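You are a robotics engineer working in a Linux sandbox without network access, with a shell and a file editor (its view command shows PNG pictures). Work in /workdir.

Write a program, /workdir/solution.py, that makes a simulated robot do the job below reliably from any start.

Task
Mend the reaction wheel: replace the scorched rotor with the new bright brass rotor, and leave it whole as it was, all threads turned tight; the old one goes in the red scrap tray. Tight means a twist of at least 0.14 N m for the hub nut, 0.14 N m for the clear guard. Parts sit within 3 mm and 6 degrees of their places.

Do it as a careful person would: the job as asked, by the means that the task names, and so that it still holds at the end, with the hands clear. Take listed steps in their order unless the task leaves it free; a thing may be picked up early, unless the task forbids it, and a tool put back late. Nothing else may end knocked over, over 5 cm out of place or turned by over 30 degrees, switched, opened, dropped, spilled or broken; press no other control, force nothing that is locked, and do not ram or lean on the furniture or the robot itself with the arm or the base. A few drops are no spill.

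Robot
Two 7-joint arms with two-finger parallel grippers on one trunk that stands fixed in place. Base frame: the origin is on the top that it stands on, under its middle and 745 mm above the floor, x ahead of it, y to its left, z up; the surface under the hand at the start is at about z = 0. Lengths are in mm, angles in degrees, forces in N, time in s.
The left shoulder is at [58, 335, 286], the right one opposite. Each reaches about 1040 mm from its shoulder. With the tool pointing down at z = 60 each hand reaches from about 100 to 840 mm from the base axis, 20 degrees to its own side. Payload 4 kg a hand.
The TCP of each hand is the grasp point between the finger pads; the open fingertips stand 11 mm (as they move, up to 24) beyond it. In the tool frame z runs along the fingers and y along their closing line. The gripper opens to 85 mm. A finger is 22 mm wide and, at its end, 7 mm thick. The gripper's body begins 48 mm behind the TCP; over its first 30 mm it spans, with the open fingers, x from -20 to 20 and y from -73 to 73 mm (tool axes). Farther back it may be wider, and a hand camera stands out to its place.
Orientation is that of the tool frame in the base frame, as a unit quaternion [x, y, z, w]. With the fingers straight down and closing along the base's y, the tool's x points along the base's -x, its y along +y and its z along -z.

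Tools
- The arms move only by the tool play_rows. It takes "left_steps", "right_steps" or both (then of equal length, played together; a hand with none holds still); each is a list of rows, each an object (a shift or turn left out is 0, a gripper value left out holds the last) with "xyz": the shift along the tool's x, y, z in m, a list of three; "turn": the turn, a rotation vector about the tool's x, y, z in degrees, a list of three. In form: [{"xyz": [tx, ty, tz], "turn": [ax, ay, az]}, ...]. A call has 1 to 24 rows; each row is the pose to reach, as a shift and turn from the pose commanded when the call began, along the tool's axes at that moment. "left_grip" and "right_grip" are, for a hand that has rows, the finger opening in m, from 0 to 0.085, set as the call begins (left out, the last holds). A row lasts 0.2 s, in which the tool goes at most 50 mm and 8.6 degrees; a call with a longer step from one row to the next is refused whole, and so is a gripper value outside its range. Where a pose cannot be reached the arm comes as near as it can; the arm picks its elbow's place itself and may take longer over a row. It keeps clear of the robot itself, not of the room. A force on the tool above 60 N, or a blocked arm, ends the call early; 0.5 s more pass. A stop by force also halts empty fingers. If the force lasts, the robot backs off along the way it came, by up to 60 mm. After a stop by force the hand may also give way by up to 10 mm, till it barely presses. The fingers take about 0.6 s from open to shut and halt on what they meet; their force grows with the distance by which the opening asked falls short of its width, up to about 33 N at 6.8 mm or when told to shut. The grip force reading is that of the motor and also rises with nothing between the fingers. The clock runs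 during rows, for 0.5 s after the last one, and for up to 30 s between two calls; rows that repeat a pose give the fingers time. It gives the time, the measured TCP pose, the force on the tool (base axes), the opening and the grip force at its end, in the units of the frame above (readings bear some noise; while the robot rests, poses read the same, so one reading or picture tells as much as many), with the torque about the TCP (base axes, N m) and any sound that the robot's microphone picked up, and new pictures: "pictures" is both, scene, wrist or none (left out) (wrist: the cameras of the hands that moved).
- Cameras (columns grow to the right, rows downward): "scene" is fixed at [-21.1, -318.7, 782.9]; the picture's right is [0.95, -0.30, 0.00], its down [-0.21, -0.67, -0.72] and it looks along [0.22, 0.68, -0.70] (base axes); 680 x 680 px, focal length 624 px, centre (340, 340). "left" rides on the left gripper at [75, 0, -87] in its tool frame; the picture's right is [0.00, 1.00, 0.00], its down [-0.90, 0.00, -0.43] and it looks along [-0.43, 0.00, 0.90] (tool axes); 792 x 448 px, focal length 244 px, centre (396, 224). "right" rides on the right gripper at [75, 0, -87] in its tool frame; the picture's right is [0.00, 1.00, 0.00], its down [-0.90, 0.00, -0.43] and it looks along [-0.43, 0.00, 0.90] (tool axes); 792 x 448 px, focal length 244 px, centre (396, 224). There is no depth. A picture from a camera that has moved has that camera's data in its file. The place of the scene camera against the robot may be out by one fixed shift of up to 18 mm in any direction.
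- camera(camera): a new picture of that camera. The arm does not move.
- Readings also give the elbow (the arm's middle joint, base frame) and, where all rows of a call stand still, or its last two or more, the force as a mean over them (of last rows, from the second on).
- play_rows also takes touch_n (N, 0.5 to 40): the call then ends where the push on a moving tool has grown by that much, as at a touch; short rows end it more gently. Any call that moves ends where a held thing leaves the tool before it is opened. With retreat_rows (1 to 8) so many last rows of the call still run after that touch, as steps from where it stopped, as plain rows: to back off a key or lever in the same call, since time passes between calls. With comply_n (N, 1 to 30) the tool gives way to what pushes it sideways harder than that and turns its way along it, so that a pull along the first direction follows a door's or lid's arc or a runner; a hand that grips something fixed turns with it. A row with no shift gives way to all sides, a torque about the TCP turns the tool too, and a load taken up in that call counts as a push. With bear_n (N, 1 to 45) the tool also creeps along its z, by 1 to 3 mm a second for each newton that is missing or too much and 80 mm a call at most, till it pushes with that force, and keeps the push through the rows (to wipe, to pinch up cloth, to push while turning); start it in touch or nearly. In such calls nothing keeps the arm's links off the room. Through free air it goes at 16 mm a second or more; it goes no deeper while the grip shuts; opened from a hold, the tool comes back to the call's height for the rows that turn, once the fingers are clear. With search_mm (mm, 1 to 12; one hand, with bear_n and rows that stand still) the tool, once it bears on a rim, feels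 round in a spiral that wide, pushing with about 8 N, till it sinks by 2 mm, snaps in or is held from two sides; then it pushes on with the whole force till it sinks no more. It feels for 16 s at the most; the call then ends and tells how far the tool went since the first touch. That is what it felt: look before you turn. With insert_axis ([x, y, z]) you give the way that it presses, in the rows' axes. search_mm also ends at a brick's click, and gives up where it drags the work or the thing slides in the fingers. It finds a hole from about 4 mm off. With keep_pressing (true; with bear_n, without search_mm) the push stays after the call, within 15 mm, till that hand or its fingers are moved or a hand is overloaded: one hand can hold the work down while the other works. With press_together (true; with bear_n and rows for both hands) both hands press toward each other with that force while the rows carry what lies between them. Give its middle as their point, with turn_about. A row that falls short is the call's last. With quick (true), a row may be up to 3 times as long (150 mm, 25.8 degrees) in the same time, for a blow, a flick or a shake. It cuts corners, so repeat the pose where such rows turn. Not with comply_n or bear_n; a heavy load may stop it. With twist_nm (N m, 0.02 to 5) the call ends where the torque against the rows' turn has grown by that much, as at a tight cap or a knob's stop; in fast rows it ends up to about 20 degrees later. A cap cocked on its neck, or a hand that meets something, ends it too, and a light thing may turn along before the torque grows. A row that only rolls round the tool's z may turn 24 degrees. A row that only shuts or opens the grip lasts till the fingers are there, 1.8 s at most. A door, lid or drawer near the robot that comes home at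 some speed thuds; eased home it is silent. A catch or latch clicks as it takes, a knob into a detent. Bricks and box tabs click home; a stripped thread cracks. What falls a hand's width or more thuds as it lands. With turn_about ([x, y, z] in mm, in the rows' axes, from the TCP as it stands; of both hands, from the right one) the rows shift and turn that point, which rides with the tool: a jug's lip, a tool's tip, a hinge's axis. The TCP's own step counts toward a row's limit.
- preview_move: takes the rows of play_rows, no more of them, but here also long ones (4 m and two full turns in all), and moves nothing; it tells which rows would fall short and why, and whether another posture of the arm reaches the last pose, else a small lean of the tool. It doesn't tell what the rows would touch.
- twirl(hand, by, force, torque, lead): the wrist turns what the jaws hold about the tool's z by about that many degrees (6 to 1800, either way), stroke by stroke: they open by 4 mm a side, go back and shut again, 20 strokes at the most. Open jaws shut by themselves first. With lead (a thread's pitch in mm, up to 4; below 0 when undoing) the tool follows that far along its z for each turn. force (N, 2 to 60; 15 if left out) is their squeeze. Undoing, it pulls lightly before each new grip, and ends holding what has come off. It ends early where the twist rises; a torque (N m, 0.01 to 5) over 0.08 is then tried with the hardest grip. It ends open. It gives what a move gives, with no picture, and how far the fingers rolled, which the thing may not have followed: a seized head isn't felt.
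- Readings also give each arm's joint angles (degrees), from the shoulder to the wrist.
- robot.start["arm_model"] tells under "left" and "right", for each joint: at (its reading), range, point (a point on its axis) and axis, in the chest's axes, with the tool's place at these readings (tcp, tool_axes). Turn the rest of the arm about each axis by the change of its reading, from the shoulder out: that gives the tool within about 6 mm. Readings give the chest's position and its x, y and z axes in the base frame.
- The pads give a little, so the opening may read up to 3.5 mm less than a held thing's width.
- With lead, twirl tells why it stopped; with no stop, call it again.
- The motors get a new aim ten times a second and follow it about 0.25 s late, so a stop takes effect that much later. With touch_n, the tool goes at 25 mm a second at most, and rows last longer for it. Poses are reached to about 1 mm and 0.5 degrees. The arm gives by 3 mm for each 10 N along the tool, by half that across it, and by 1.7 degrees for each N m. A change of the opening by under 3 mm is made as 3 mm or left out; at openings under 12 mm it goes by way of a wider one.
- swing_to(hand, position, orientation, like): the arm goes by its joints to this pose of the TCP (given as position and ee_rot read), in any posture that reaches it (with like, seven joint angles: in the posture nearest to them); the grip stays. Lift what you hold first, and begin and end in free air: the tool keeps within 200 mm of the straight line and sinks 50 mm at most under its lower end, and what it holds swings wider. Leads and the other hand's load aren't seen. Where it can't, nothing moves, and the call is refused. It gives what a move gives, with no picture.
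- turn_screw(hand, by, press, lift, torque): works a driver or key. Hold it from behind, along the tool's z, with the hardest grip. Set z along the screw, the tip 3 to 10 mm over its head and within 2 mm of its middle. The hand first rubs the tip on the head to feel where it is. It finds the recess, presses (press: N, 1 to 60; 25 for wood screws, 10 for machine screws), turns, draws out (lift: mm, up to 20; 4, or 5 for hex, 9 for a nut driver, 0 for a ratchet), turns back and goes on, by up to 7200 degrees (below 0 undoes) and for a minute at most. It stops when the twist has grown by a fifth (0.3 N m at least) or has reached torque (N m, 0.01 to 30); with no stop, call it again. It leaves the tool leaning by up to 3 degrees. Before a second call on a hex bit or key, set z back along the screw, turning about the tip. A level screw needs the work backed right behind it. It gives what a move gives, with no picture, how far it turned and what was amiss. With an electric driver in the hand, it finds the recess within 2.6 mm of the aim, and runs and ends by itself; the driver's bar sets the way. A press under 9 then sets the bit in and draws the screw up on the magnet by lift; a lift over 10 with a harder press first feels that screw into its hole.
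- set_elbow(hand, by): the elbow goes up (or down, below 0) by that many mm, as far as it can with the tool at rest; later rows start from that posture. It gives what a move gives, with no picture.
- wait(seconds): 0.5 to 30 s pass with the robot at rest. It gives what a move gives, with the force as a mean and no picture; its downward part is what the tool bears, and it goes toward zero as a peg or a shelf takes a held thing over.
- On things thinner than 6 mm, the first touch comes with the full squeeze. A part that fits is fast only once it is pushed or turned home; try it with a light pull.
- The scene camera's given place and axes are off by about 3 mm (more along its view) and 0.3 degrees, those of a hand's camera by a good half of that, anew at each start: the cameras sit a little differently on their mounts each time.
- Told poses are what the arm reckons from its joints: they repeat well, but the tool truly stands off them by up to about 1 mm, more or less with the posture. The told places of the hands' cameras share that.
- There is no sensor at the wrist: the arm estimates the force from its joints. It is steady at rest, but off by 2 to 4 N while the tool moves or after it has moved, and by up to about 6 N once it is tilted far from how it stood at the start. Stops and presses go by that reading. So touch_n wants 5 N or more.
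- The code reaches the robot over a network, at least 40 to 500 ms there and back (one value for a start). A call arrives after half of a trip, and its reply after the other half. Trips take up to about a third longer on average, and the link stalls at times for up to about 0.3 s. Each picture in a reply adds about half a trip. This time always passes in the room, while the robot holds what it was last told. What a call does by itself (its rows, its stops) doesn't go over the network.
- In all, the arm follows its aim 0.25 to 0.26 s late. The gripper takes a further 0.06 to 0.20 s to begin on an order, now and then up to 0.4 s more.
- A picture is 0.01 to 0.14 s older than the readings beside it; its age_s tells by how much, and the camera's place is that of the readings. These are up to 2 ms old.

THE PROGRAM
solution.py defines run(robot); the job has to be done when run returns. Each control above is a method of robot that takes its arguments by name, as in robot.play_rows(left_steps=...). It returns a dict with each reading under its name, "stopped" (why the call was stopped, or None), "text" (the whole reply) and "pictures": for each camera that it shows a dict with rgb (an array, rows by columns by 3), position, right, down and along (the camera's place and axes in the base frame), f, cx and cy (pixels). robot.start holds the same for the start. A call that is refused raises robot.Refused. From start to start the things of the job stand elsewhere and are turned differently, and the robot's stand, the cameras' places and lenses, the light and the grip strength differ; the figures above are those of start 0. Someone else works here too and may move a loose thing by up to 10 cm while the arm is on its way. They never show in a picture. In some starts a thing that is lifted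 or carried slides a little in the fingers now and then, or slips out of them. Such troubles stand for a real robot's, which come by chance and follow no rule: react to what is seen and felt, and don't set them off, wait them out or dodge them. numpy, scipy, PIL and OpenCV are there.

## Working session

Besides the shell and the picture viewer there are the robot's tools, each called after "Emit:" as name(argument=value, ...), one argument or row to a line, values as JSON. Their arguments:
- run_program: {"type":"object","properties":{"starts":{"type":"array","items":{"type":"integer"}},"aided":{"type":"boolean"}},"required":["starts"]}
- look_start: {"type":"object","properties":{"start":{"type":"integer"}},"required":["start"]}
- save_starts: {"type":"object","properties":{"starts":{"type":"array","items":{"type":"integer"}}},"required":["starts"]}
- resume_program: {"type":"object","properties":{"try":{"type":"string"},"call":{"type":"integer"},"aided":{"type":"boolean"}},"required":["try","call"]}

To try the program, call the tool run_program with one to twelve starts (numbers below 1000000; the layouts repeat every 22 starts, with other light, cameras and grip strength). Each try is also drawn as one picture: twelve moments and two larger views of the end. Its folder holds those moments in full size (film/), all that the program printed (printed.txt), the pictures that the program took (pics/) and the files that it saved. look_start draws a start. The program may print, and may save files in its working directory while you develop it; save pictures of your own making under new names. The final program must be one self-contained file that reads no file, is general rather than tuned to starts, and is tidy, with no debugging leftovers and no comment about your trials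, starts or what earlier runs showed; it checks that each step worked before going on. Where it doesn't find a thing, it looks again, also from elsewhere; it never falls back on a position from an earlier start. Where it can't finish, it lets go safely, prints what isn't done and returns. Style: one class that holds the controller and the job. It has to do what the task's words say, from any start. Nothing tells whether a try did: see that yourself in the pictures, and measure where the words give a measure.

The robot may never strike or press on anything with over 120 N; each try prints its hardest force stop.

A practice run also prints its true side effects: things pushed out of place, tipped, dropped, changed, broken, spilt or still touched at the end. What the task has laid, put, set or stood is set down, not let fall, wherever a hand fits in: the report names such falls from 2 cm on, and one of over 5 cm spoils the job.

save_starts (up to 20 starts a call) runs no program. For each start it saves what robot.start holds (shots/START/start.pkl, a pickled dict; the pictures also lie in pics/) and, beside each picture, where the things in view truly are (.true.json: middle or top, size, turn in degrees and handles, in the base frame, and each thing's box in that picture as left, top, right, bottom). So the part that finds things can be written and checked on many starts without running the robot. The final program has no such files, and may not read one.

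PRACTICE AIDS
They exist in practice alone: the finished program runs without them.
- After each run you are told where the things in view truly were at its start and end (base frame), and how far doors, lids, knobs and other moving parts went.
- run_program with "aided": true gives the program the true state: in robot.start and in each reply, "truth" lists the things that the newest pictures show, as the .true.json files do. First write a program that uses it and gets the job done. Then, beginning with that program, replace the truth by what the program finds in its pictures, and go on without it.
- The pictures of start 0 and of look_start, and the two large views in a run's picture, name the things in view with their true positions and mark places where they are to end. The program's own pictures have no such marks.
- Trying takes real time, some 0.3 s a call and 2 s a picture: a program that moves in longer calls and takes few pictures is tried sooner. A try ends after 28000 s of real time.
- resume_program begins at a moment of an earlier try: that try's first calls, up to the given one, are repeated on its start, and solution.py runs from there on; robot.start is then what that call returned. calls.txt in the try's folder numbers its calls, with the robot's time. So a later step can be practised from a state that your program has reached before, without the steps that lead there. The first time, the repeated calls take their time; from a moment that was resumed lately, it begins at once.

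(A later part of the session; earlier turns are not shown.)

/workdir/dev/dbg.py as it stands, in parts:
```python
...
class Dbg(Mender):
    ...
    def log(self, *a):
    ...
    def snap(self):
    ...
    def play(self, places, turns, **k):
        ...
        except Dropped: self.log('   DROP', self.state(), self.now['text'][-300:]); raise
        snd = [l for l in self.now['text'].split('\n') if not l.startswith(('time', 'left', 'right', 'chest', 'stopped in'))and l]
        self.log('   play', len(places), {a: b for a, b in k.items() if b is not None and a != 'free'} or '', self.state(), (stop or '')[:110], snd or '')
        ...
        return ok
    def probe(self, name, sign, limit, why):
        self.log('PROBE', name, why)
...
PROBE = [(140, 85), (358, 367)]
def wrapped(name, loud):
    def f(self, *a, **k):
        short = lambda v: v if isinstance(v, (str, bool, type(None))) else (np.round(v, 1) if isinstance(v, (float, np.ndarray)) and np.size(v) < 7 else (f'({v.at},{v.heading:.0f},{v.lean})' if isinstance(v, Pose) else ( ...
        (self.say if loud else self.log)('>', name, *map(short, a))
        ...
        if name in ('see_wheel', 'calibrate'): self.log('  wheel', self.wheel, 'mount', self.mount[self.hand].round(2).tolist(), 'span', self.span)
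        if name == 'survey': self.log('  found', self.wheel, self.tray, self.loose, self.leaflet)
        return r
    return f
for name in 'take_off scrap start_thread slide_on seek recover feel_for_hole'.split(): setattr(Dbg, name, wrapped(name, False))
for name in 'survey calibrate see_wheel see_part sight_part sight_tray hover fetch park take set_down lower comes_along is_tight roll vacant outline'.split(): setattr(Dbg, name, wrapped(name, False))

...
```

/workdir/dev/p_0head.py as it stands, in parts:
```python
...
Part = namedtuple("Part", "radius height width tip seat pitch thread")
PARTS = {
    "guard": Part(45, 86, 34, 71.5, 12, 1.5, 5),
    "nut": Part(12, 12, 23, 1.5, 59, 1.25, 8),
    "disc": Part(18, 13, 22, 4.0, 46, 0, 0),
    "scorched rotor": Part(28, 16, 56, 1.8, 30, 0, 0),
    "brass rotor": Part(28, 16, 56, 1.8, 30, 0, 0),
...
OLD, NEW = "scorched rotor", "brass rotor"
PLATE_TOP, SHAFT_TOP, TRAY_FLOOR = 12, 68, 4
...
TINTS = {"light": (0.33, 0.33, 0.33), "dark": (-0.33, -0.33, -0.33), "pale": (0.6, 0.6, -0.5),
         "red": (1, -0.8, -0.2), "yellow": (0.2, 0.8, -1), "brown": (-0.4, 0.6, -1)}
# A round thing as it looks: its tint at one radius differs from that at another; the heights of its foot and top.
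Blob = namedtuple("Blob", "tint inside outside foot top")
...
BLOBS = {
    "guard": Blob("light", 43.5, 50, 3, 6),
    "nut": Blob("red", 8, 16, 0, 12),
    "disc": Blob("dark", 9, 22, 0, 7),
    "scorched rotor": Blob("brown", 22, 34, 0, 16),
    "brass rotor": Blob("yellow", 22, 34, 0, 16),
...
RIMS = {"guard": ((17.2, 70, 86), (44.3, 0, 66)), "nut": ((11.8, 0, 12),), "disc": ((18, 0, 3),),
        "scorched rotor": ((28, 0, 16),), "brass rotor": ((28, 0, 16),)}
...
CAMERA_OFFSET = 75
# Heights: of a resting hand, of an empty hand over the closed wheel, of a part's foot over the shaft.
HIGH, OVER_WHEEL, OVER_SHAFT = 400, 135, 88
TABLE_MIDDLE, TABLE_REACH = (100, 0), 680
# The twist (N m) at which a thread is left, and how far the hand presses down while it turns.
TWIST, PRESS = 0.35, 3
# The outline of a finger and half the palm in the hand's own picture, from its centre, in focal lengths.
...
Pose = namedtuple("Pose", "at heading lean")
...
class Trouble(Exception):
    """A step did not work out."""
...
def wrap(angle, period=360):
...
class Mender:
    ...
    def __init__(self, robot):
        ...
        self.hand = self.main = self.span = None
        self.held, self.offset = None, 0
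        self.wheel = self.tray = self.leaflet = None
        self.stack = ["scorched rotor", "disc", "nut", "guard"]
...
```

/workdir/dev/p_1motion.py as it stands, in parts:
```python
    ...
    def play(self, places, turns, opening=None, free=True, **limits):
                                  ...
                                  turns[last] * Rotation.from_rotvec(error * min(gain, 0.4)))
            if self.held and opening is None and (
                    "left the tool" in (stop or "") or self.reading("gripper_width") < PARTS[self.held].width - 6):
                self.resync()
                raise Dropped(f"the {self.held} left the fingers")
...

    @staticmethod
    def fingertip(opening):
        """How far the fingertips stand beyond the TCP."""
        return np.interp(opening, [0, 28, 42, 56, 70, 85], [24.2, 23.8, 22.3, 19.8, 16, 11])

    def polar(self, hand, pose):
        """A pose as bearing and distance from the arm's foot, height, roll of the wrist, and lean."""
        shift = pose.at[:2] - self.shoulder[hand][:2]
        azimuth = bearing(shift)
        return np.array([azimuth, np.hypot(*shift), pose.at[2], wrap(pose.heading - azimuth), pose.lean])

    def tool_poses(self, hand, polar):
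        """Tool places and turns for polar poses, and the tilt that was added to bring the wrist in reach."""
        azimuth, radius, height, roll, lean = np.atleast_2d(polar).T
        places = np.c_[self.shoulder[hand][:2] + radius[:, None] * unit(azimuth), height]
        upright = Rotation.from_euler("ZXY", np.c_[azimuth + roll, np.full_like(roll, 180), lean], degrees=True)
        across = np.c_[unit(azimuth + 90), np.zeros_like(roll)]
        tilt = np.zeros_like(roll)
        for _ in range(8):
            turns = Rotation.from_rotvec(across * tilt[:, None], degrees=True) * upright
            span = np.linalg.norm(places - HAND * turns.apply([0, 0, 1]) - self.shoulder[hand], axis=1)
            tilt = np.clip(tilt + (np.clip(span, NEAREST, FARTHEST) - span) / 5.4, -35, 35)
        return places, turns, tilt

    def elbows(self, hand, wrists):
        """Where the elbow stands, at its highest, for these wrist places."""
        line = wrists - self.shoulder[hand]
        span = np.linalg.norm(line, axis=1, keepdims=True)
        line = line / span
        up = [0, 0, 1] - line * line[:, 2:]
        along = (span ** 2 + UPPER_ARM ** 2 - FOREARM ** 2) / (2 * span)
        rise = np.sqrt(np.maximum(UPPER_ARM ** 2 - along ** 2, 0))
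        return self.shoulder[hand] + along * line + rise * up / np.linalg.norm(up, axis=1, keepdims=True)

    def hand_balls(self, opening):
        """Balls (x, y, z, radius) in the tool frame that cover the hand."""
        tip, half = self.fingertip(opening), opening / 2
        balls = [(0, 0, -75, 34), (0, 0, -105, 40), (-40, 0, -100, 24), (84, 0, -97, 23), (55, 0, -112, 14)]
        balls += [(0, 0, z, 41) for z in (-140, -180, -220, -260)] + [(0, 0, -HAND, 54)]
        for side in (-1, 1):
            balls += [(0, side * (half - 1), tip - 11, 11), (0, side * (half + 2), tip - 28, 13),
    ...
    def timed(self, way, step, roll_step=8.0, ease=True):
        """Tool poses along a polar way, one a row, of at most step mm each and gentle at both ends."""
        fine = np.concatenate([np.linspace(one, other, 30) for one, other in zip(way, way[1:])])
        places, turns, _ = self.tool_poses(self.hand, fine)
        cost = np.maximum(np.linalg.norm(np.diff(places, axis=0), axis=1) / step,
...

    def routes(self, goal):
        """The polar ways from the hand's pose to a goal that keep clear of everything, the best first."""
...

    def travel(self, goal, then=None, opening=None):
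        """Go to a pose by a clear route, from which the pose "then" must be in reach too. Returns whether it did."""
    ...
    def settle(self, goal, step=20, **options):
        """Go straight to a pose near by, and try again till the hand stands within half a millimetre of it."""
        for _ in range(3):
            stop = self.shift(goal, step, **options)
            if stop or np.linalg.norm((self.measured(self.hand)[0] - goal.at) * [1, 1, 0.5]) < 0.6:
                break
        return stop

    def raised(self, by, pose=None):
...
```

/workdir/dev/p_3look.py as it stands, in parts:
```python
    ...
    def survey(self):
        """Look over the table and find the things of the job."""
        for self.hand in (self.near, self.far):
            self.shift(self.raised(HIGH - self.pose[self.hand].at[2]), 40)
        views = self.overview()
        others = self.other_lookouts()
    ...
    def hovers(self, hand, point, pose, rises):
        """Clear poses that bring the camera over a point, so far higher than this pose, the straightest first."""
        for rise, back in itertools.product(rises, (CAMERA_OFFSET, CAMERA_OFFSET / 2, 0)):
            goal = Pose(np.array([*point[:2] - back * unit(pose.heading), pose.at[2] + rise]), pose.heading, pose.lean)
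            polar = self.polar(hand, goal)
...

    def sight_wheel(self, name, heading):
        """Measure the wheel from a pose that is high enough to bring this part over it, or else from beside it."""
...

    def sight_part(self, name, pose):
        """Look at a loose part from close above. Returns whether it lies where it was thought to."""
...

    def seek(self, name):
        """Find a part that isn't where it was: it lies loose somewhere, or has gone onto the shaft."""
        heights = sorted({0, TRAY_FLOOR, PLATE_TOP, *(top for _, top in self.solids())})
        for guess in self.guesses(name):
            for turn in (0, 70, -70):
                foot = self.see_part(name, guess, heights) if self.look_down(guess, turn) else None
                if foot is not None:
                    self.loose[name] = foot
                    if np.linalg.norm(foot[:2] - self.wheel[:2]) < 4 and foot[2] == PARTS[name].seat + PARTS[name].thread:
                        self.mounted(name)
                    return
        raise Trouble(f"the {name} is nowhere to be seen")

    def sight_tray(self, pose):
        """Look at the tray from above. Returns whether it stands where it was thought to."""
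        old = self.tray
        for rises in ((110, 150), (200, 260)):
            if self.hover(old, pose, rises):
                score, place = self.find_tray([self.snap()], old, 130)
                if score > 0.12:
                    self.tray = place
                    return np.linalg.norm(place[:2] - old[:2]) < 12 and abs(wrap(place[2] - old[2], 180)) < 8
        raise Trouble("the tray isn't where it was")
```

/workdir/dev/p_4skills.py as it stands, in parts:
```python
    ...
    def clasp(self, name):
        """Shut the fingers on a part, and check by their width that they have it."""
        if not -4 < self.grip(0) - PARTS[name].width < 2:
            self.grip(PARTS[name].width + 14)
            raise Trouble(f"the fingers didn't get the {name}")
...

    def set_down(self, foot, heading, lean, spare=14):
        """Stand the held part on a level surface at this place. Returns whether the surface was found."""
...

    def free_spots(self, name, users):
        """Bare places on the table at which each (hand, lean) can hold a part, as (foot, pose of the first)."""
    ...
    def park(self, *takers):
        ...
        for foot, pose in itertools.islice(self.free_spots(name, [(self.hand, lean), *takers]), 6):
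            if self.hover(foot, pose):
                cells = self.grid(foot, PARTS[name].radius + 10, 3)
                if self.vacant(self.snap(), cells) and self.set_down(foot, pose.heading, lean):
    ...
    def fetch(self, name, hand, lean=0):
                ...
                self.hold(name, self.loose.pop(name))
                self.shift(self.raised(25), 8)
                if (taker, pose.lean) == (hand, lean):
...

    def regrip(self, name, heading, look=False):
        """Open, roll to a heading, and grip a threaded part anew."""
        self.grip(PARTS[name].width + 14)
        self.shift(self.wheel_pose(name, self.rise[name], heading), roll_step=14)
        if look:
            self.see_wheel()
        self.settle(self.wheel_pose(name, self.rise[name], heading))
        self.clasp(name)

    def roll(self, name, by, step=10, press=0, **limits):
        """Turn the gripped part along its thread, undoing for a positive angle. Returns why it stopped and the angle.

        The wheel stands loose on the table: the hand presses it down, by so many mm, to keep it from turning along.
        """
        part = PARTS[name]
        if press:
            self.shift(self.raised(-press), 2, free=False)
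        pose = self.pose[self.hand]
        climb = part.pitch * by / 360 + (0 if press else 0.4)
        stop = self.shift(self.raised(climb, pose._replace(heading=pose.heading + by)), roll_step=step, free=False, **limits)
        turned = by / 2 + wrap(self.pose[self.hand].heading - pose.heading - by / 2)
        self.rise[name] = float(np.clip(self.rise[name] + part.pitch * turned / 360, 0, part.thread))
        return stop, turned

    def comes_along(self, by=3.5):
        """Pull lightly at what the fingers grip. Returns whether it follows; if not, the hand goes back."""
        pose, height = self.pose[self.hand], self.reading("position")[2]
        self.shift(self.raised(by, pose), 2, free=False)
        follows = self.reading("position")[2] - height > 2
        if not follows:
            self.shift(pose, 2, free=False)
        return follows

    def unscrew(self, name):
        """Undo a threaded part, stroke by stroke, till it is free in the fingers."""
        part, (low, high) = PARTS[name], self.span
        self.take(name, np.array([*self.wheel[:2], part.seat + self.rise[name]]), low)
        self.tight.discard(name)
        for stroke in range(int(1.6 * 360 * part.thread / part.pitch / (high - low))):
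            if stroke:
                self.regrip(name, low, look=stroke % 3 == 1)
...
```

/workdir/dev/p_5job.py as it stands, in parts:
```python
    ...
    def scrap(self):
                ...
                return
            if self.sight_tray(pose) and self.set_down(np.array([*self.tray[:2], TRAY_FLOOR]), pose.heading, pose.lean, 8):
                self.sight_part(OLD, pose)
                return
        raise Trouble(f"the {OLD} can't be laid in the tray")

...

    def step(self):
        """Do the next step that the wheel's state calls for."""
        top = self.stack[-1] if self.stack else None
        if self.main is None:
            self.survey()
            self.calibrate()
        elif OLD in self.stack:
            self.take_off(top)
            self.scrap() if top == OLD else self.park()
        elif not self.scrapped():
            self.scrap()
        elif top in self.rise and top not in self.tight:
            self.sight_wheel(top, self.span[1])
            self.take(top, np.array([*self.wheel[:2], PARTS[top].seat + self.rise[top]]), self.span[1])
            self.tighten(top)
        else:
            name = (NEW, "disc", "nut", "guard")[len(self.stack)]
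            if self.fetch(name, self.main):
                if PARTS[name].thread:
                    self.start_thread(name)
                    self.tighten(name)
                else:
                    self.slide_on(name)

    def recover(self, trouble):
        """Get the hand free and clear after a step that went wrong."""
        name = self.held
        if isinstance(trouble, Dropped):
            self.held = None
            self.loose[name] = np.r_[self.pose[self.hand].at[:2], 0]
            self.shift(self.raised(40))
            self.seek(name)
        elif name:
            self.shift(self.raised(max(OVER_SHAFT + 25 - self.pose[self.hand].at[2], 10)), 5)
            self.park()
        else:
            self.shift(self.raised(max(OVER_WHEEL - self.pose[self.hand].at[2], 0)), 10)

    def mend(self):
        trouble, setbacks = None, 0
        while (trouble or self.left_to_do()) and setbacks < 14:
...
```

```bash
cd /workdir && cp -r dev dev_v17 && python3 - <<'E'
import re
def sub(f, a, b):
    s=open(f).read()
    assert s.count(a)==1, (f, a, s.count(a))
    open(f,'w').write(s.replace(a,b))
def cut(f, start, end, new):
    s=open(f).read()
    i=s.index(start); j=s.index(end, i) if end else len(s)
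    open(f,'w').write(s[:i]+new+s[j:])

h='dev/p_0head.py'
sub(h,'Part(45, 86, 34, 71.5, 12, 1.5, 5)','Part(45, 86, 34, 71.5, 12, 1.5, 4.5)')
sub(h,'Part(12, 12, 23, 1.5, 59, 1.25, 8)','Part(12, 12, 23, 1.5, 59, 1.25, 7.5)')
sub(h,'Blob("brown", 22, 34, 0, 16)','Blob("dark", 22, 34, 0, 16)')
sub(h,', "brown": (-0.4, 0.6, -1)}','}')
sub(h,'''# Heights: of a resting hand, of an empty hand over the closed wheel, of a part's foot over the shaft.
HIGH, OVER_WHEEL, OVER_SHAFT = 400, 135, 88''','''# Heights: of a resting hand, of an empty hand over the closed wheel, of a part's foot over the shaft and the table.
HIGH, OVER_WHEEL, OVER_SHAFT, OVER_TABLE = 400, 135, 80, 24''')
sub(h,'''# The twist (N m) at which a thread is left, and how far the hand presses down while it turns.
TWIST, PRESS = 0.35, 3''','''# The twist (N m) that a tight thread must hold, the twist that ends a stroke, and how far the hand presses meanwhile.
TIGHT, TWIST_LIMIT, PRESS = 0.18, 0.38, 3
# A load (N) that is more than a part weighs and less than the wheel does.
HEAVY = 5.5''')

m='dev/p_1motion.py'
sub(m,'''        self.held, self.offset = None, 0
''','''        self.held, self.offset, self.idle_force = None, 0, 0
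''')
sub(m,'''            if self.held and opening is None and (
                    "left the tool" in (stop or "") or self.reading("gripper_width") < PARTS[self.held].width - 6):
''','''            if self.held and self.reading("gripper_width") < PARTS[self.held].width - 6:
''')
cut(m,'    def routes(self, goal):','    def travel(self','''    @staticmethod
    def filled(way, count):
        """About so many polar poses along a way."""
        return np.concatenate([np.linspace(one, other, max(count // (len(way) - 1), 3)) for one, other in zip(way, way[1:])])

    def hugging(self, way):
        """A polar way, brought down to where the held part rides just clear of the table and of what stands on it."""
        part, fine = PARTS[self.held], self.filled(way, 48)
        rises = np.r_[0:80:8, 96, 130, 180, 240]
        stacked = np.tile(fine, (len(rises), 1, 1))
        stacked[..., 2] = self.grasp_pose(self.held, np.array([0, 0, OVER_TABLE]), 0, fine[0, 4]).at[2] + rises[:, None]
        gaps = self.clearance(self.hand, stacked.reshape(-1, 5), part.width, self.held)[0].reshape(len(rises), -1)
        places = self.tool_poses(self.hand, fine)[0][:, :2]
        costs = rises[:, None] + 2 * np.clip(11 - gaps, 0, None) ** 2
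        costs[rises < 24] += 40 * (self.bare(places) < 2)
        along = np.r_[0, np.cumsum(np.linalg.norm(np.diff(places, axis=0), axis=1))]
        fine[:, 2] = (stacked[costs.argmin(0), 0, 2] - 1.5 * abs(along[:, None] - along)).max(1)
        return [way[0], *fine, way[-1]]

    def bare(self, places):
        """How far the bare table reaches around these places."""
        cells, room = self.table
        index = np.round((places - cells[0, 0, :2]) / (cells[1, 1, :2] - cells[0, 0, :2])).astype(int)
        return room[tuple(np.clip(index, 0, len(room) - 1).T)]

    def routes(self, goal):
        """The polar ways from the hand's pose to a goal that keep clear of everything, the best first.

        A part is carried low, so that it doesn't fall far if it leaves the fingers.
        """
        start, end = self.polar(self.hand, self.pose[self.hand]), self.polar(self.hand, goal)
        floor = max(start[2], end[2])
        ways = [[start, end]]
        for top in [floor] + [z for z in (floor + 40, floor + 90, 310, HIGH) if z > floor + 20]:
            rise, fall = (np.r_[pose[:2], top, pose[3:]] for pose in (start, end))
            ways.append([start, rise, fall, end])
            for bulge, (first, second) in itertools.product((0, -90, 90, -200), ((0.25, 0.75), (0.02, 0.5), (0.5, 0.98))):
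                out, back = rise + first * (fall - rise), rise + second * (fall - rise)
                out[3], back[3] = rise[3], fall[3]
                for via in (out, back):
                    via[1] = np.clip(via[1] + bulge, 200, 700)
                ways.append([start, rise, out, back, fall, end])
                if self.held and top == floor:
                    ways.append(self.hugging([start, out, back, end]))
        if self.held:
            ways.append(self.hugging([start, end]))
        opening = max(self.reading("gripper_width"), 20)
        ranked = []
        for way in ways:
            fine = self.filled(way, 120)
            gaps, tilt = self.clearance(self.hand, fine, opening, self.held)
            if gaps.min() < min(3, gaps[0] - 1, gaps[-1] - 1) or abs(tilt).max() > 30:
                continue
            places = self.tool_poses(self.hand, fine)[0]
            steps = np.linalg.norm(np.diff(places, axis=0), axis=1) + 0.6 * abs(np.diff(fine[:, 3]))
            costs = 1 + np.clip(25 - gaps, 0, 25) ** 2 / 40 + abs(tilt) / 15
            if self.held:
                costs += np.clip(fine[:, 2] - self.grasp_pose(self.held, np.array([0, 0, OVER_TABLE]), 0).at[2], 0, None) / 4
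            ranked.append((steps @ costs[1:], len(ranked), way))
        return [way for _, _, way in sorted(ranked)]

''')
sub(m,'''        fine = np.concatenate([np.linspace(one, other, 30) for one, other in zip(way, way[1:])])
        places, turns, _ =''','''        fine = self.filled(way, 240)
        places, turns, _ =''')
sub(m,'''        for _ in range(3):
            stop = self.shift(goal, step, **options)
            if stop or np.linalg.norm((self.measured(self.hand)[0] - goal.at) * [1, 1, 0.5]) < 0.6:
                break
        return stop
''','''        for _ in range(3):
            stop = self.shift(goal, step, **options)
            if stop or np.linalg.norm((self.measured(self.hand)[0] - goal.at) * [1, 1, 0.5]) < 0.6:
                return
''')

l='dev/p_3look.py'
sub(l,'''        for self.hand in (self.near, self.far):
            self.shift(self.raised(HIGH - self.pose[self.hand].at[2]), 40)
''','''        for hand in (self.near, self.far):
            self.hand = hand
            self.shift(self.raised(HIGH - self.pose[hand].at[2]), 40)
''')
sub(l,'''        for rise, back in itertools.product(rises, (CAMERA_OFFSET, CAMERA_OFFSET / 2, 0)):
''','''        backs = (CAMERA_OFFSET, 1.4 * CAMERA_OFFSET, CAMERA_OFFSET / 2) if self.held else (CAMERA_OFFSET, CAMERA_OFFSET / 2, 0)
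        for rise, back in itertools.product(rises, backs):
''')
cut(l,'    def sight_wheel(','    def sight_part(','''    def sight_wheel(self, height, heading):
        """Go over the wheel and measure it. If it was moved, the work on it has to be planned anew."""
        self.use(self.main)
        old = self.wheel
        if not self.travel(Pose(np.array([*old[:2], height]), heading, 0), opening=None if self.held else 85):
            self.span = None
            raise Trouble("there is no clear way to the wheel")
        if not self.see_wheel() or np.linalg.norm(self.wheel[:2] - old[:2]) > 15:
            self.span = None
            raise Trouble("the wheel isn't where it was")

    def see_part(self, name, middle, heights):
        """The foot of a part that lies at one of these heights, in a new view from here, or None."""
        view, blob, feet = self.snap(), BLOBS[name], []
        for height in heights:
            found = self.blobs([view], blob._replace(foot=blob.foot + height, top=blob.top + height), middle, 140, count=3)
            feet += [np.r_[xy, height] for score, xy in found if score > 0.08 and self.support(xy) == height]
        others = [foot for other, foot in self.loose.items() if other != name]
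        fits = [self.outline(view, rim, foot) for foot in feet for rim in RIMS[name]
                if all(np.linalg.norm(foot[:2] - other[:2]) > 15 for other in others)]
        foot, share = max(fits, key=lambda fit: fit[1], default=(None, 0))
        return foot if share > 0.6 else None

''')
cut(l,'    def seek(',None,'''    def seek(self, name):
        """Find a part that isn't where it was: it lies loose somewhere, or has gone onto the shaft."""
        heights = sorted({0, TRAY_FLOOR, PLATE_TOP, *(top for _, top in self.solids())})
        by_shaft = np.linalg.norm(self.loose[name][:2] - self.wheel[:2]) < 30
        for guess in self.guesses(name):
            for turn in (0, 70, -70):
                foot = self.see_part(name, guess, heights) if self.look_down(guess, turn) else None
                if foot is not None and not (PARTS[name].thread and np.linalg.norm(foot[:2] - self.wheel[:2]) < 4):
                    self.loose[name] = foot
                    return
                if (by_shaft or foot is not None) and self.feel_on_shaft(name):
                    return
                by_shaft = False
        raise Trouble(f"the {name} is nowhere to be seen")

    def sight_tray(self, pose):
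        """Look at the tray from above. Returns whether it stands where it was thought to."""
        old = self.tray
        for rises in ((40 if self.held else 80, 110), (150, 200, 260)):
            if self.hover(old, pose, rises):
                score, place = self.find_tray([self.snap()], old, 130)
                if score > 0.12:
                    self.tray = place
                    return np.linalg.norm(place[:2] - old[:2]) < 12 and abs(wrap(place[2] - old[2], 180)) < 8
        raise Trouble("the tray isn't where it was")
''')

k='dev/p_4skills.py'
sub(k,'''        """Shut the fingers on a part, and check by their width that they have it."""
''','''        """Shut the fingers on a part, and check by their width that they have it."""
        self.idle_force = self.reading("wrist_force")[2]
''')
cut(k,'    def set_down(','    def free_spots(','''    def set_down(self, foot, heading, lean, rise=OVER_TABLE, spare=14):
        """Stand the held part on a level surface at this place. Returns whether the surface was found."""
        name = self.held
        pose = self.grasp_pose(name, foot, heading, lean)
        if not self.travel(self.raised(rise, pose), then=pose):
            return False
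        self.settle(self.raised(20, pose))
        touch = self.lower(self.raised(-6, pose))
        if touch is None or touch > 6 + 10:
            self.shift(self.raised(rise + 10, pose))
            return False
        self.loose[name] = foot + [*(self.measured(self.hand)[0] - pose.at)[:2], 0]
        self.draw_back(name, spare)
        return True

''')
sub(k,'            if self.hover(foot, pose):\n','            if self.hover(foot, pose, (OVER_TABLE, 50, 90, 160)):\n')
sub(k,'self.shift(self.raised(25), 8)','self.shift(self.raised(OVER_TABLE), 8)')
cut(k,'    def regrip(',None,'''    def regrip(self, name, heading, look=False):
        """Roll the open fingers to a heading, and grip a threaded part anew."""
        if look:
            self.see_wheel()
        self.settle(self.wheel_pose(name, self.rise[name], heading), roll_step=19)
        self.clasp(name)

    def roll(self, name, by, press=0, **limits):
        """Turn the gripped part along its thread, undoing for a positive angle. Returns why it stopped, or None.

        The wheel stands loose on the table: the hand presses it down, by so many mm, to keep it from turning along.
        """
        part = PARTS[name]
        pose = self.pose[self.hand] = self.raised(-press)
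        goal = self.raised(part.pitch * by / 360 + (0 if press else 0.4), pose._replace(heading=pose.heading + by))
        stop = self.shift(goal, roll_step=11 if abs(by) > 40 else abs(by) / 7, free=False, **limits)
        turned = by / 2 + wrap(self.pose[self.hand].heading - pose.heading - by / 2)
        self.rise[name] = float(np.clip(self.rise[name] + part.pitch * turned / 360, 0, part.thread))
        return stop

    def let_go(self, name):
        """Open the fingers. Returns the tightening twist that the part held against them."""
        twist = self.reading("wrist_torque")[2]
        self.grip(PARTS[name].width + 14)
        return twist - self.reading("wrist_torque")[2]

    def comes_along(self):
        """Pull lightly at what the fingers grip. Returns whether it follows without the wheel; if not, the hand goes back."""
        pose = self.pose[self.hand]
        pose = self.raised(self.reading("position")[2] - pose.at[2])
        loads = []
        for by in (3, 6):
            self.shift(self.raised(by, pose), 2, free=False)
            loads.append(self.idle_force - self.reading("wrist_force")[2])
            if self.reading("position")[2] < pose.at[2] + by - 1.5 or np.mean(loads) > HEAVY:
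                self.shift(pose, 2, free=False)
                return False
        return True

    def unscrew(self, name):
        """Undo the gripped part, stroke by stroke, till it is free in the fingers."""
        part, (low, high) = PARTS[name], self.span
        self.tight.discard(name)
        for stroke in range(8 + int(360 * part.thread / part.pitch / (high - low))):
            if stroke:
                self.regrip(name, low, look=stroke % 3 == 1)
            before = self.rise[name]
            if before:
                self.roll(name, high - low)
            else:
                self.roll(name, 38, PRESS)
            if self.rise[name] == part.thread and self.comes_along():
                return
            if self.let_go(name) < -TIGHT / 1.5:
                self.rise[name] = 0.0
        raise Trouble(f"the {name} doesn't come off")

    def start_thread(self, name):
        """Set the held part on its thread."""
        self.bring_over_shaft(name, self.span[1])
        touch = self.lower(self.wheel_pose(name, PARTS[name].thread - 7, self.span[1]))
        if touch is None or touch > 7 + 10:
            raise Trouble(f"the {name} didn't meet its thread")
        self.mounted(name)

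    def tighten(self, name):
        """Turn the gripped part home: in long strokes along its thread, then in short ones till it holds the twist."""
        part, (low, high) = PARTS[name], self.span
        if self.rise[name] == part.thread:
            self.roll(name, low - high, PRESS / 2)
            if self.comes_along():
                self.unmounted(name)
                raise Trouble(f"the {name} didn't catch its thread")
        self.let_go(name)
        for stroke in range(24 + int(360 * part.thread / part.pitch / (high - low))):
            by = np.clip((360 * self.rise[name] / part.pitch - 40) // 30 * 30, 23, high - low)
            heading = self.pose[self.hand].heading
            self.regrip(name, heading if heading - by - 6 > low else high, look=stroke % 3 == 0)
            if self.roll(name, -by, PRESS, twist_nm=TWIST_LIMIT):
                self.roll(name, -6, PRESS)
            if self.let_go(name) > TIGHT:
                break
        else:
            raise Trouble(f"the {name} doesn't get tight")
        if self.rise[name] > 1.2 * part.pitch:
            self.take_off(name)
            raise Trouble(f"the {name} jammed on its thread")
        self.tight.add(name)
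        self.rise[name] = 0.0
        self.draw_back(name)

    # ---------------------------------------------------------------- the shaft

    def mounted(self, name):
        """Note that a part is now on the wheel; a threaded one stands at the start of its thread."""
        self.held = None
        self.loose.pop(name, None)
        self.stack.append(name)
        if PARTS[name].thread:
            self.rise[name] = PARTS[name].thread

    def unmounted(self, name):
        """Note that the topmost part of the wheel is now free in the fingers."""
        self.stack.remove(name)
        self.hold(name, np.array([*self.wheel[:2], 0]))

    def take_mounted(self, name, heading):
        """Grip the topmost part of the wheel."""
        self.sight_wheel(OVER_WHEEL, heading)
        self.take(name, np.array([*self.wheel[:2], PARTS[name].seat + self.rise.get(name, 0)]), heading)

    def feel_on_shaft(self, name):
        """Grip where a lost part would sit on the wheel. Returns whether it is there."""
        last = self.loose[name]
        self.mounted(name)
        try:
            self.take_mounted(name, np.mean(self.span))
        except Trouble:
            self.stack.remove(name)
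            self.loose[name] = last
        self.draw_back(name)
        return name in self.stack

    def bring_over_shaft(self, name, heading):
        """Bring the held part onto the wheel's axis, a little over the shaft's end; the camera looks past it squarely."""
        part, (low, high) = PARTS[name], self.span
        square = min(max(heading, low + 45), high - 45)
        self.sight_wheel(self.wheel_pose(name, OVER_SHAFT - part.seat, heading).at[2], square + wrap(self.wheel[2] - square, 90))
        self.settle(self.wheel_pose(name, OVER_SHAFT - part.seat, heading))
        if name == "guard":
            self.settle(self.wheel_pose(name, part.thread + 13, heading), 8)

    def feel_for_hole(self):
        """Bear on the shaft's end and feel round till the held part slips over it."""
        at, turn = self.aim[self.hand]
        self.play(np.array([at, at]), Rotation.concatenate([turn, turn]), free=False, bear_n=10, search_mm=3)
        self.aim[self.hand] = self.measured(self.hand)
        self.resync()

    def slide_on(self, name):
        """Put the held part on the shaft, and let it down to its seat."""
        heading = np.mean(self.span)
        heading += wrap(self.wheel[2] - heading, 90) * (self.span[1] - self.span[0] >= 90)
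        self.bring_over_shaft(name, heading)
        seated = self.wheel_pose(name, 0, heading)
        self.lower(self.raised(-7, seated))
        if self.reading("position")[2] > seated.at[2] + 10:
            self.feel_for_hole()
        if not -6 < self.reading("position")[2] - seated.at[2] < 10:
            raise Trouble(f"the {name} doesn't go on the shaft")
        self.mounted(name)
        self.draw_back(name)

    def lift_off(self, name):
        """Draw the held part up till it is clear of the shaft."""
        rise = self.wheel_pose(name, OVER_SHAFT - PARTS[name].seat, 0).at[2] - self.pose[self.hand].at[2]
        self.shift(self.raised(max(rise, 0)), 5 if name == "guard" else 2.5, free=False)

    def take_off(self, name):
        """Take the topmost part off the wheel."""
        self.take_mounted(name, self.span[0] if PARTS[name].thread else np.mean(self.span))
        if PARTS[name].thread:
            self.unscrew(name)
        self.unmounted(name)
        self.lift_off(name)
''')

j='dev/p_5job.py'
sub(j,'''            if self.sight_tray(pose) and self.set_down(np.array([*self.tray[:2], TRAY_FLOOR]), pose.heading, pose.lean, 8):
                self.sight_part(OLD, pose)
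                return
''','''            if self.sight_tray(pose) and self.set_down(np.array([*self.tray[:2], TRAY_FLOOR]), pose.heading, pose.lean, 36, 8):
                self.sight_tray(pose)
                self.sight_part(OLD, pose)
                return
''')
cut(j,'    def step(self):',None,'''    def step(self):
        """Do the next step that the wheel's state calls for."""
        top = self.stack[-1] if self.stack else None
        if self.table is None:
            self.survey()
        elif self.span is None:
            self.calibrate()
        elif top == OLD:
            self.take_off(top)
            self.scrap()
        elif OLD in self.stack:
            self.take_off(top)
            self.park()
        elif not self.scrapped():
            self.scrap()
        elif top in self.rise and top not in self.tight:
            self.take_mounted(top, self.span[1])
            self.tighten(top)
        else:
            self.mount_next()

    def mount_next(self):
        """Fetch the part that comes next on the wheel, and fit it."""
        name = (NEW, "disc", "nut", "guard")[len(self.stack)]
        if not self.fetch(name, self.main):
            return
        if PARTS[name].thread:
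            self.start_thread(name)
            self.tighten(name)
        else:
            self.slide_on(name)

    def recover(self, trouble):
        """Get the hand free and clear after a step that went wrong."""
        name, at = self.held, self.pose[self.hand].at
        if isinstance(trouble, Dropped):
            self.held = None
            self.loose[name] = np.r_[at[:2], 0]
            self.shift(self.raised(40))
            self.seek(name)
        elif name:
            if np.linalg.norm(at[:2] - self.wheel[:2]) < 20:
                self.lift_off(name)
            self.park()
        else:
            self.shift(self.raised(max(OVER_WHEEL - at[2], 0)), 10)

    def leave(self):
        """Let a part that is still held down onto whatever is under it, and take the hand away."""
        name, pose = self.held, self.pose[self.hand]
        if name:
            self.held = None
            self.lower(self.raised(self.grasp_pose(name, np.zeros(3), 0, pose.lean).at[2] - 5 - pose.at[2]))
            self.draw_back(name)
        try:
            self.rest()
        except (Trouble, self.robot.Refused) as trouble:
            print("Setback:", trouble)

    def mend(self):
        """Work till nothing is left to do, or the setbacks are too many."""
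        trouble, setbacks = None, 0
        while (trouble or self.left_to_do()) and setbacks < 14:
            try:
                if trouble:
                    self.recover(trouble)
                else:
                    self.step()
                trouble = None
            except (Trouble, self.robot.Refused) as setback:
                print("Setback:", setback)
                trouble, setbacks = setback, setbacks + 1
        self.leave()
        print("Not done: " + "; ".join(self.left_to_do()) if self.left_to_do() else "The wheel is mended.")


def run(robot):
    Mender(robot).mend()
''')

d='dev/dbg.py'
cut(d,'    def probe(','def wrapped(','')
sub(d,"comes_along is_tight roll vacant outline","comes_along let_go roll vacant outline tighten feel_on_shaft find_tray")
sub(d,"(np.round(v, 1) if isinstance(v, (float","(np.round(v, 2 if np.size(v) == 1 else 1) if isinstance(v, (float")
sub(d,"        if name == 'survey':","        if name == 'let_go': self.log('  rise', {k: round(v * 360 / PARTS[k].pitch) for k, v in self.rise.items()})\n        if name == 'survey':")
sub(d,"if l.startswith" if False else "('time', 'left', 'right', 'chest', 'stopped in')","('time', 'left', 'right', 'chest', 'stopped in', 'stops so far')")
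E
sh dev/build.sh dev/dbg.py
```

```text
1334 solution.pyTraceback (most recent call last):
  File "<stdin>", line 26, in <module>
  File "<stdin>", line 4, in sub
AssertionError: ('dev/p_1motion.py', '        self.held, self.offset = None, 0\n', 0)
```

```bash
cd /workdir && grep -n "self.held, self.offset" dev/p_*.py; grep -n "class Mender" dev/p_*.py; grep -n "def play" dev/p_*.py; diff dev/p_0head.py dev_v17/p_0head.py | head -40; ls /tmp/bash_jobs.*/ | tail -3
```

```text
dev/p_0head.py:112:        self.held, self.offset = None, 0
dev/p_4skills.py:33:        self.held, self.offset = name, float(slip[:2] @ unit(pose.heading))
dev/p_0head.py:99:class Mender:
dev/p_1motion.py:16:    def play(self, places, turns, opening=None, free=True, **limits):
17,18c17,18
<     "guard": Part(45, 86, 34, 71.5, 12, 1.5, 4.5),
<     "nut": Part(12, 12, 23, 1.5, 59, 1.25, 7.5),
---
>     "guard": Part(45, 86, 34, 71.5, 12, 1.5, 5),
>     "nut": Part(12, 12, 23, 1.5, 59, 1.25, 8),
35c35
<          "red": (1, -0.8, -0.2), "yellow": (0.2, 0.8, -1)}
---
>          "red": (1, -0.8, -0.2), "yellow": (0.2, 0.8, -1), "brown": (-0.4, 0.6, -1)}
43c43
<     "scorched rotor": Blob("dark", 22, 34, 0, 16),
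---
>     "scorched rotor": Blob("brown", 22, 34, 0, 16),
54,55c54,55
< # Heights: of a resting hand, of an empty hand over the closed wheel, of a part's foot over the shaft and the table.
< HIGH, OVER_WHEEL, OVER_SHAFT, OVER_TABLE = 400, 135, 80, 24
---
> # Heights: of a resting hand, of an empty hand over the closed wheel, of a part's foot over the shaft.
> HIGH, OVER_WHEEL, OVER_SHAFT = 400, 135, 88
57,60c57,58
< # The twist (N m) that a tight thread must hold, the twist that ends a stroke, and how far the hand presses meanwhile.
< TIGHT, TWIST_LIMIT, PRESS = 0.18, 0.38, 3
< # A load (N) that is more than a part weighs and less than the wheel does.
< HEAVY = 5.5
---
> # The twist (N m) at which a thread is left, and how far the hand presses down while it turns.
> TWIST, PRESS = 0.35, 3
f0b8defad10e
```

```bash
ls -la /tmp/bash_jobs.*/*/ | head; grep -l "def hugging" -r /tmp/bash_jobs.* 2>/dev/null
```

```text
total 16
drwx------ 2 agent agent 4096 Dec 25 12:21 .
drwx------ 3 agent agent 4096 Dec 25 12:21 ..
-rw-r--r-- 1 agent agent    5 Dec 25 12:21 pid
-rw-r--r-- 1 agent agent    0 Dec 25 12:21 stderr
-rw-r--r-- 1 agent agent    0 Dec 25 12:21 stdout
-rw-r--r-- 1 agent agent  312 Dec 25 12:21 waiter
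```

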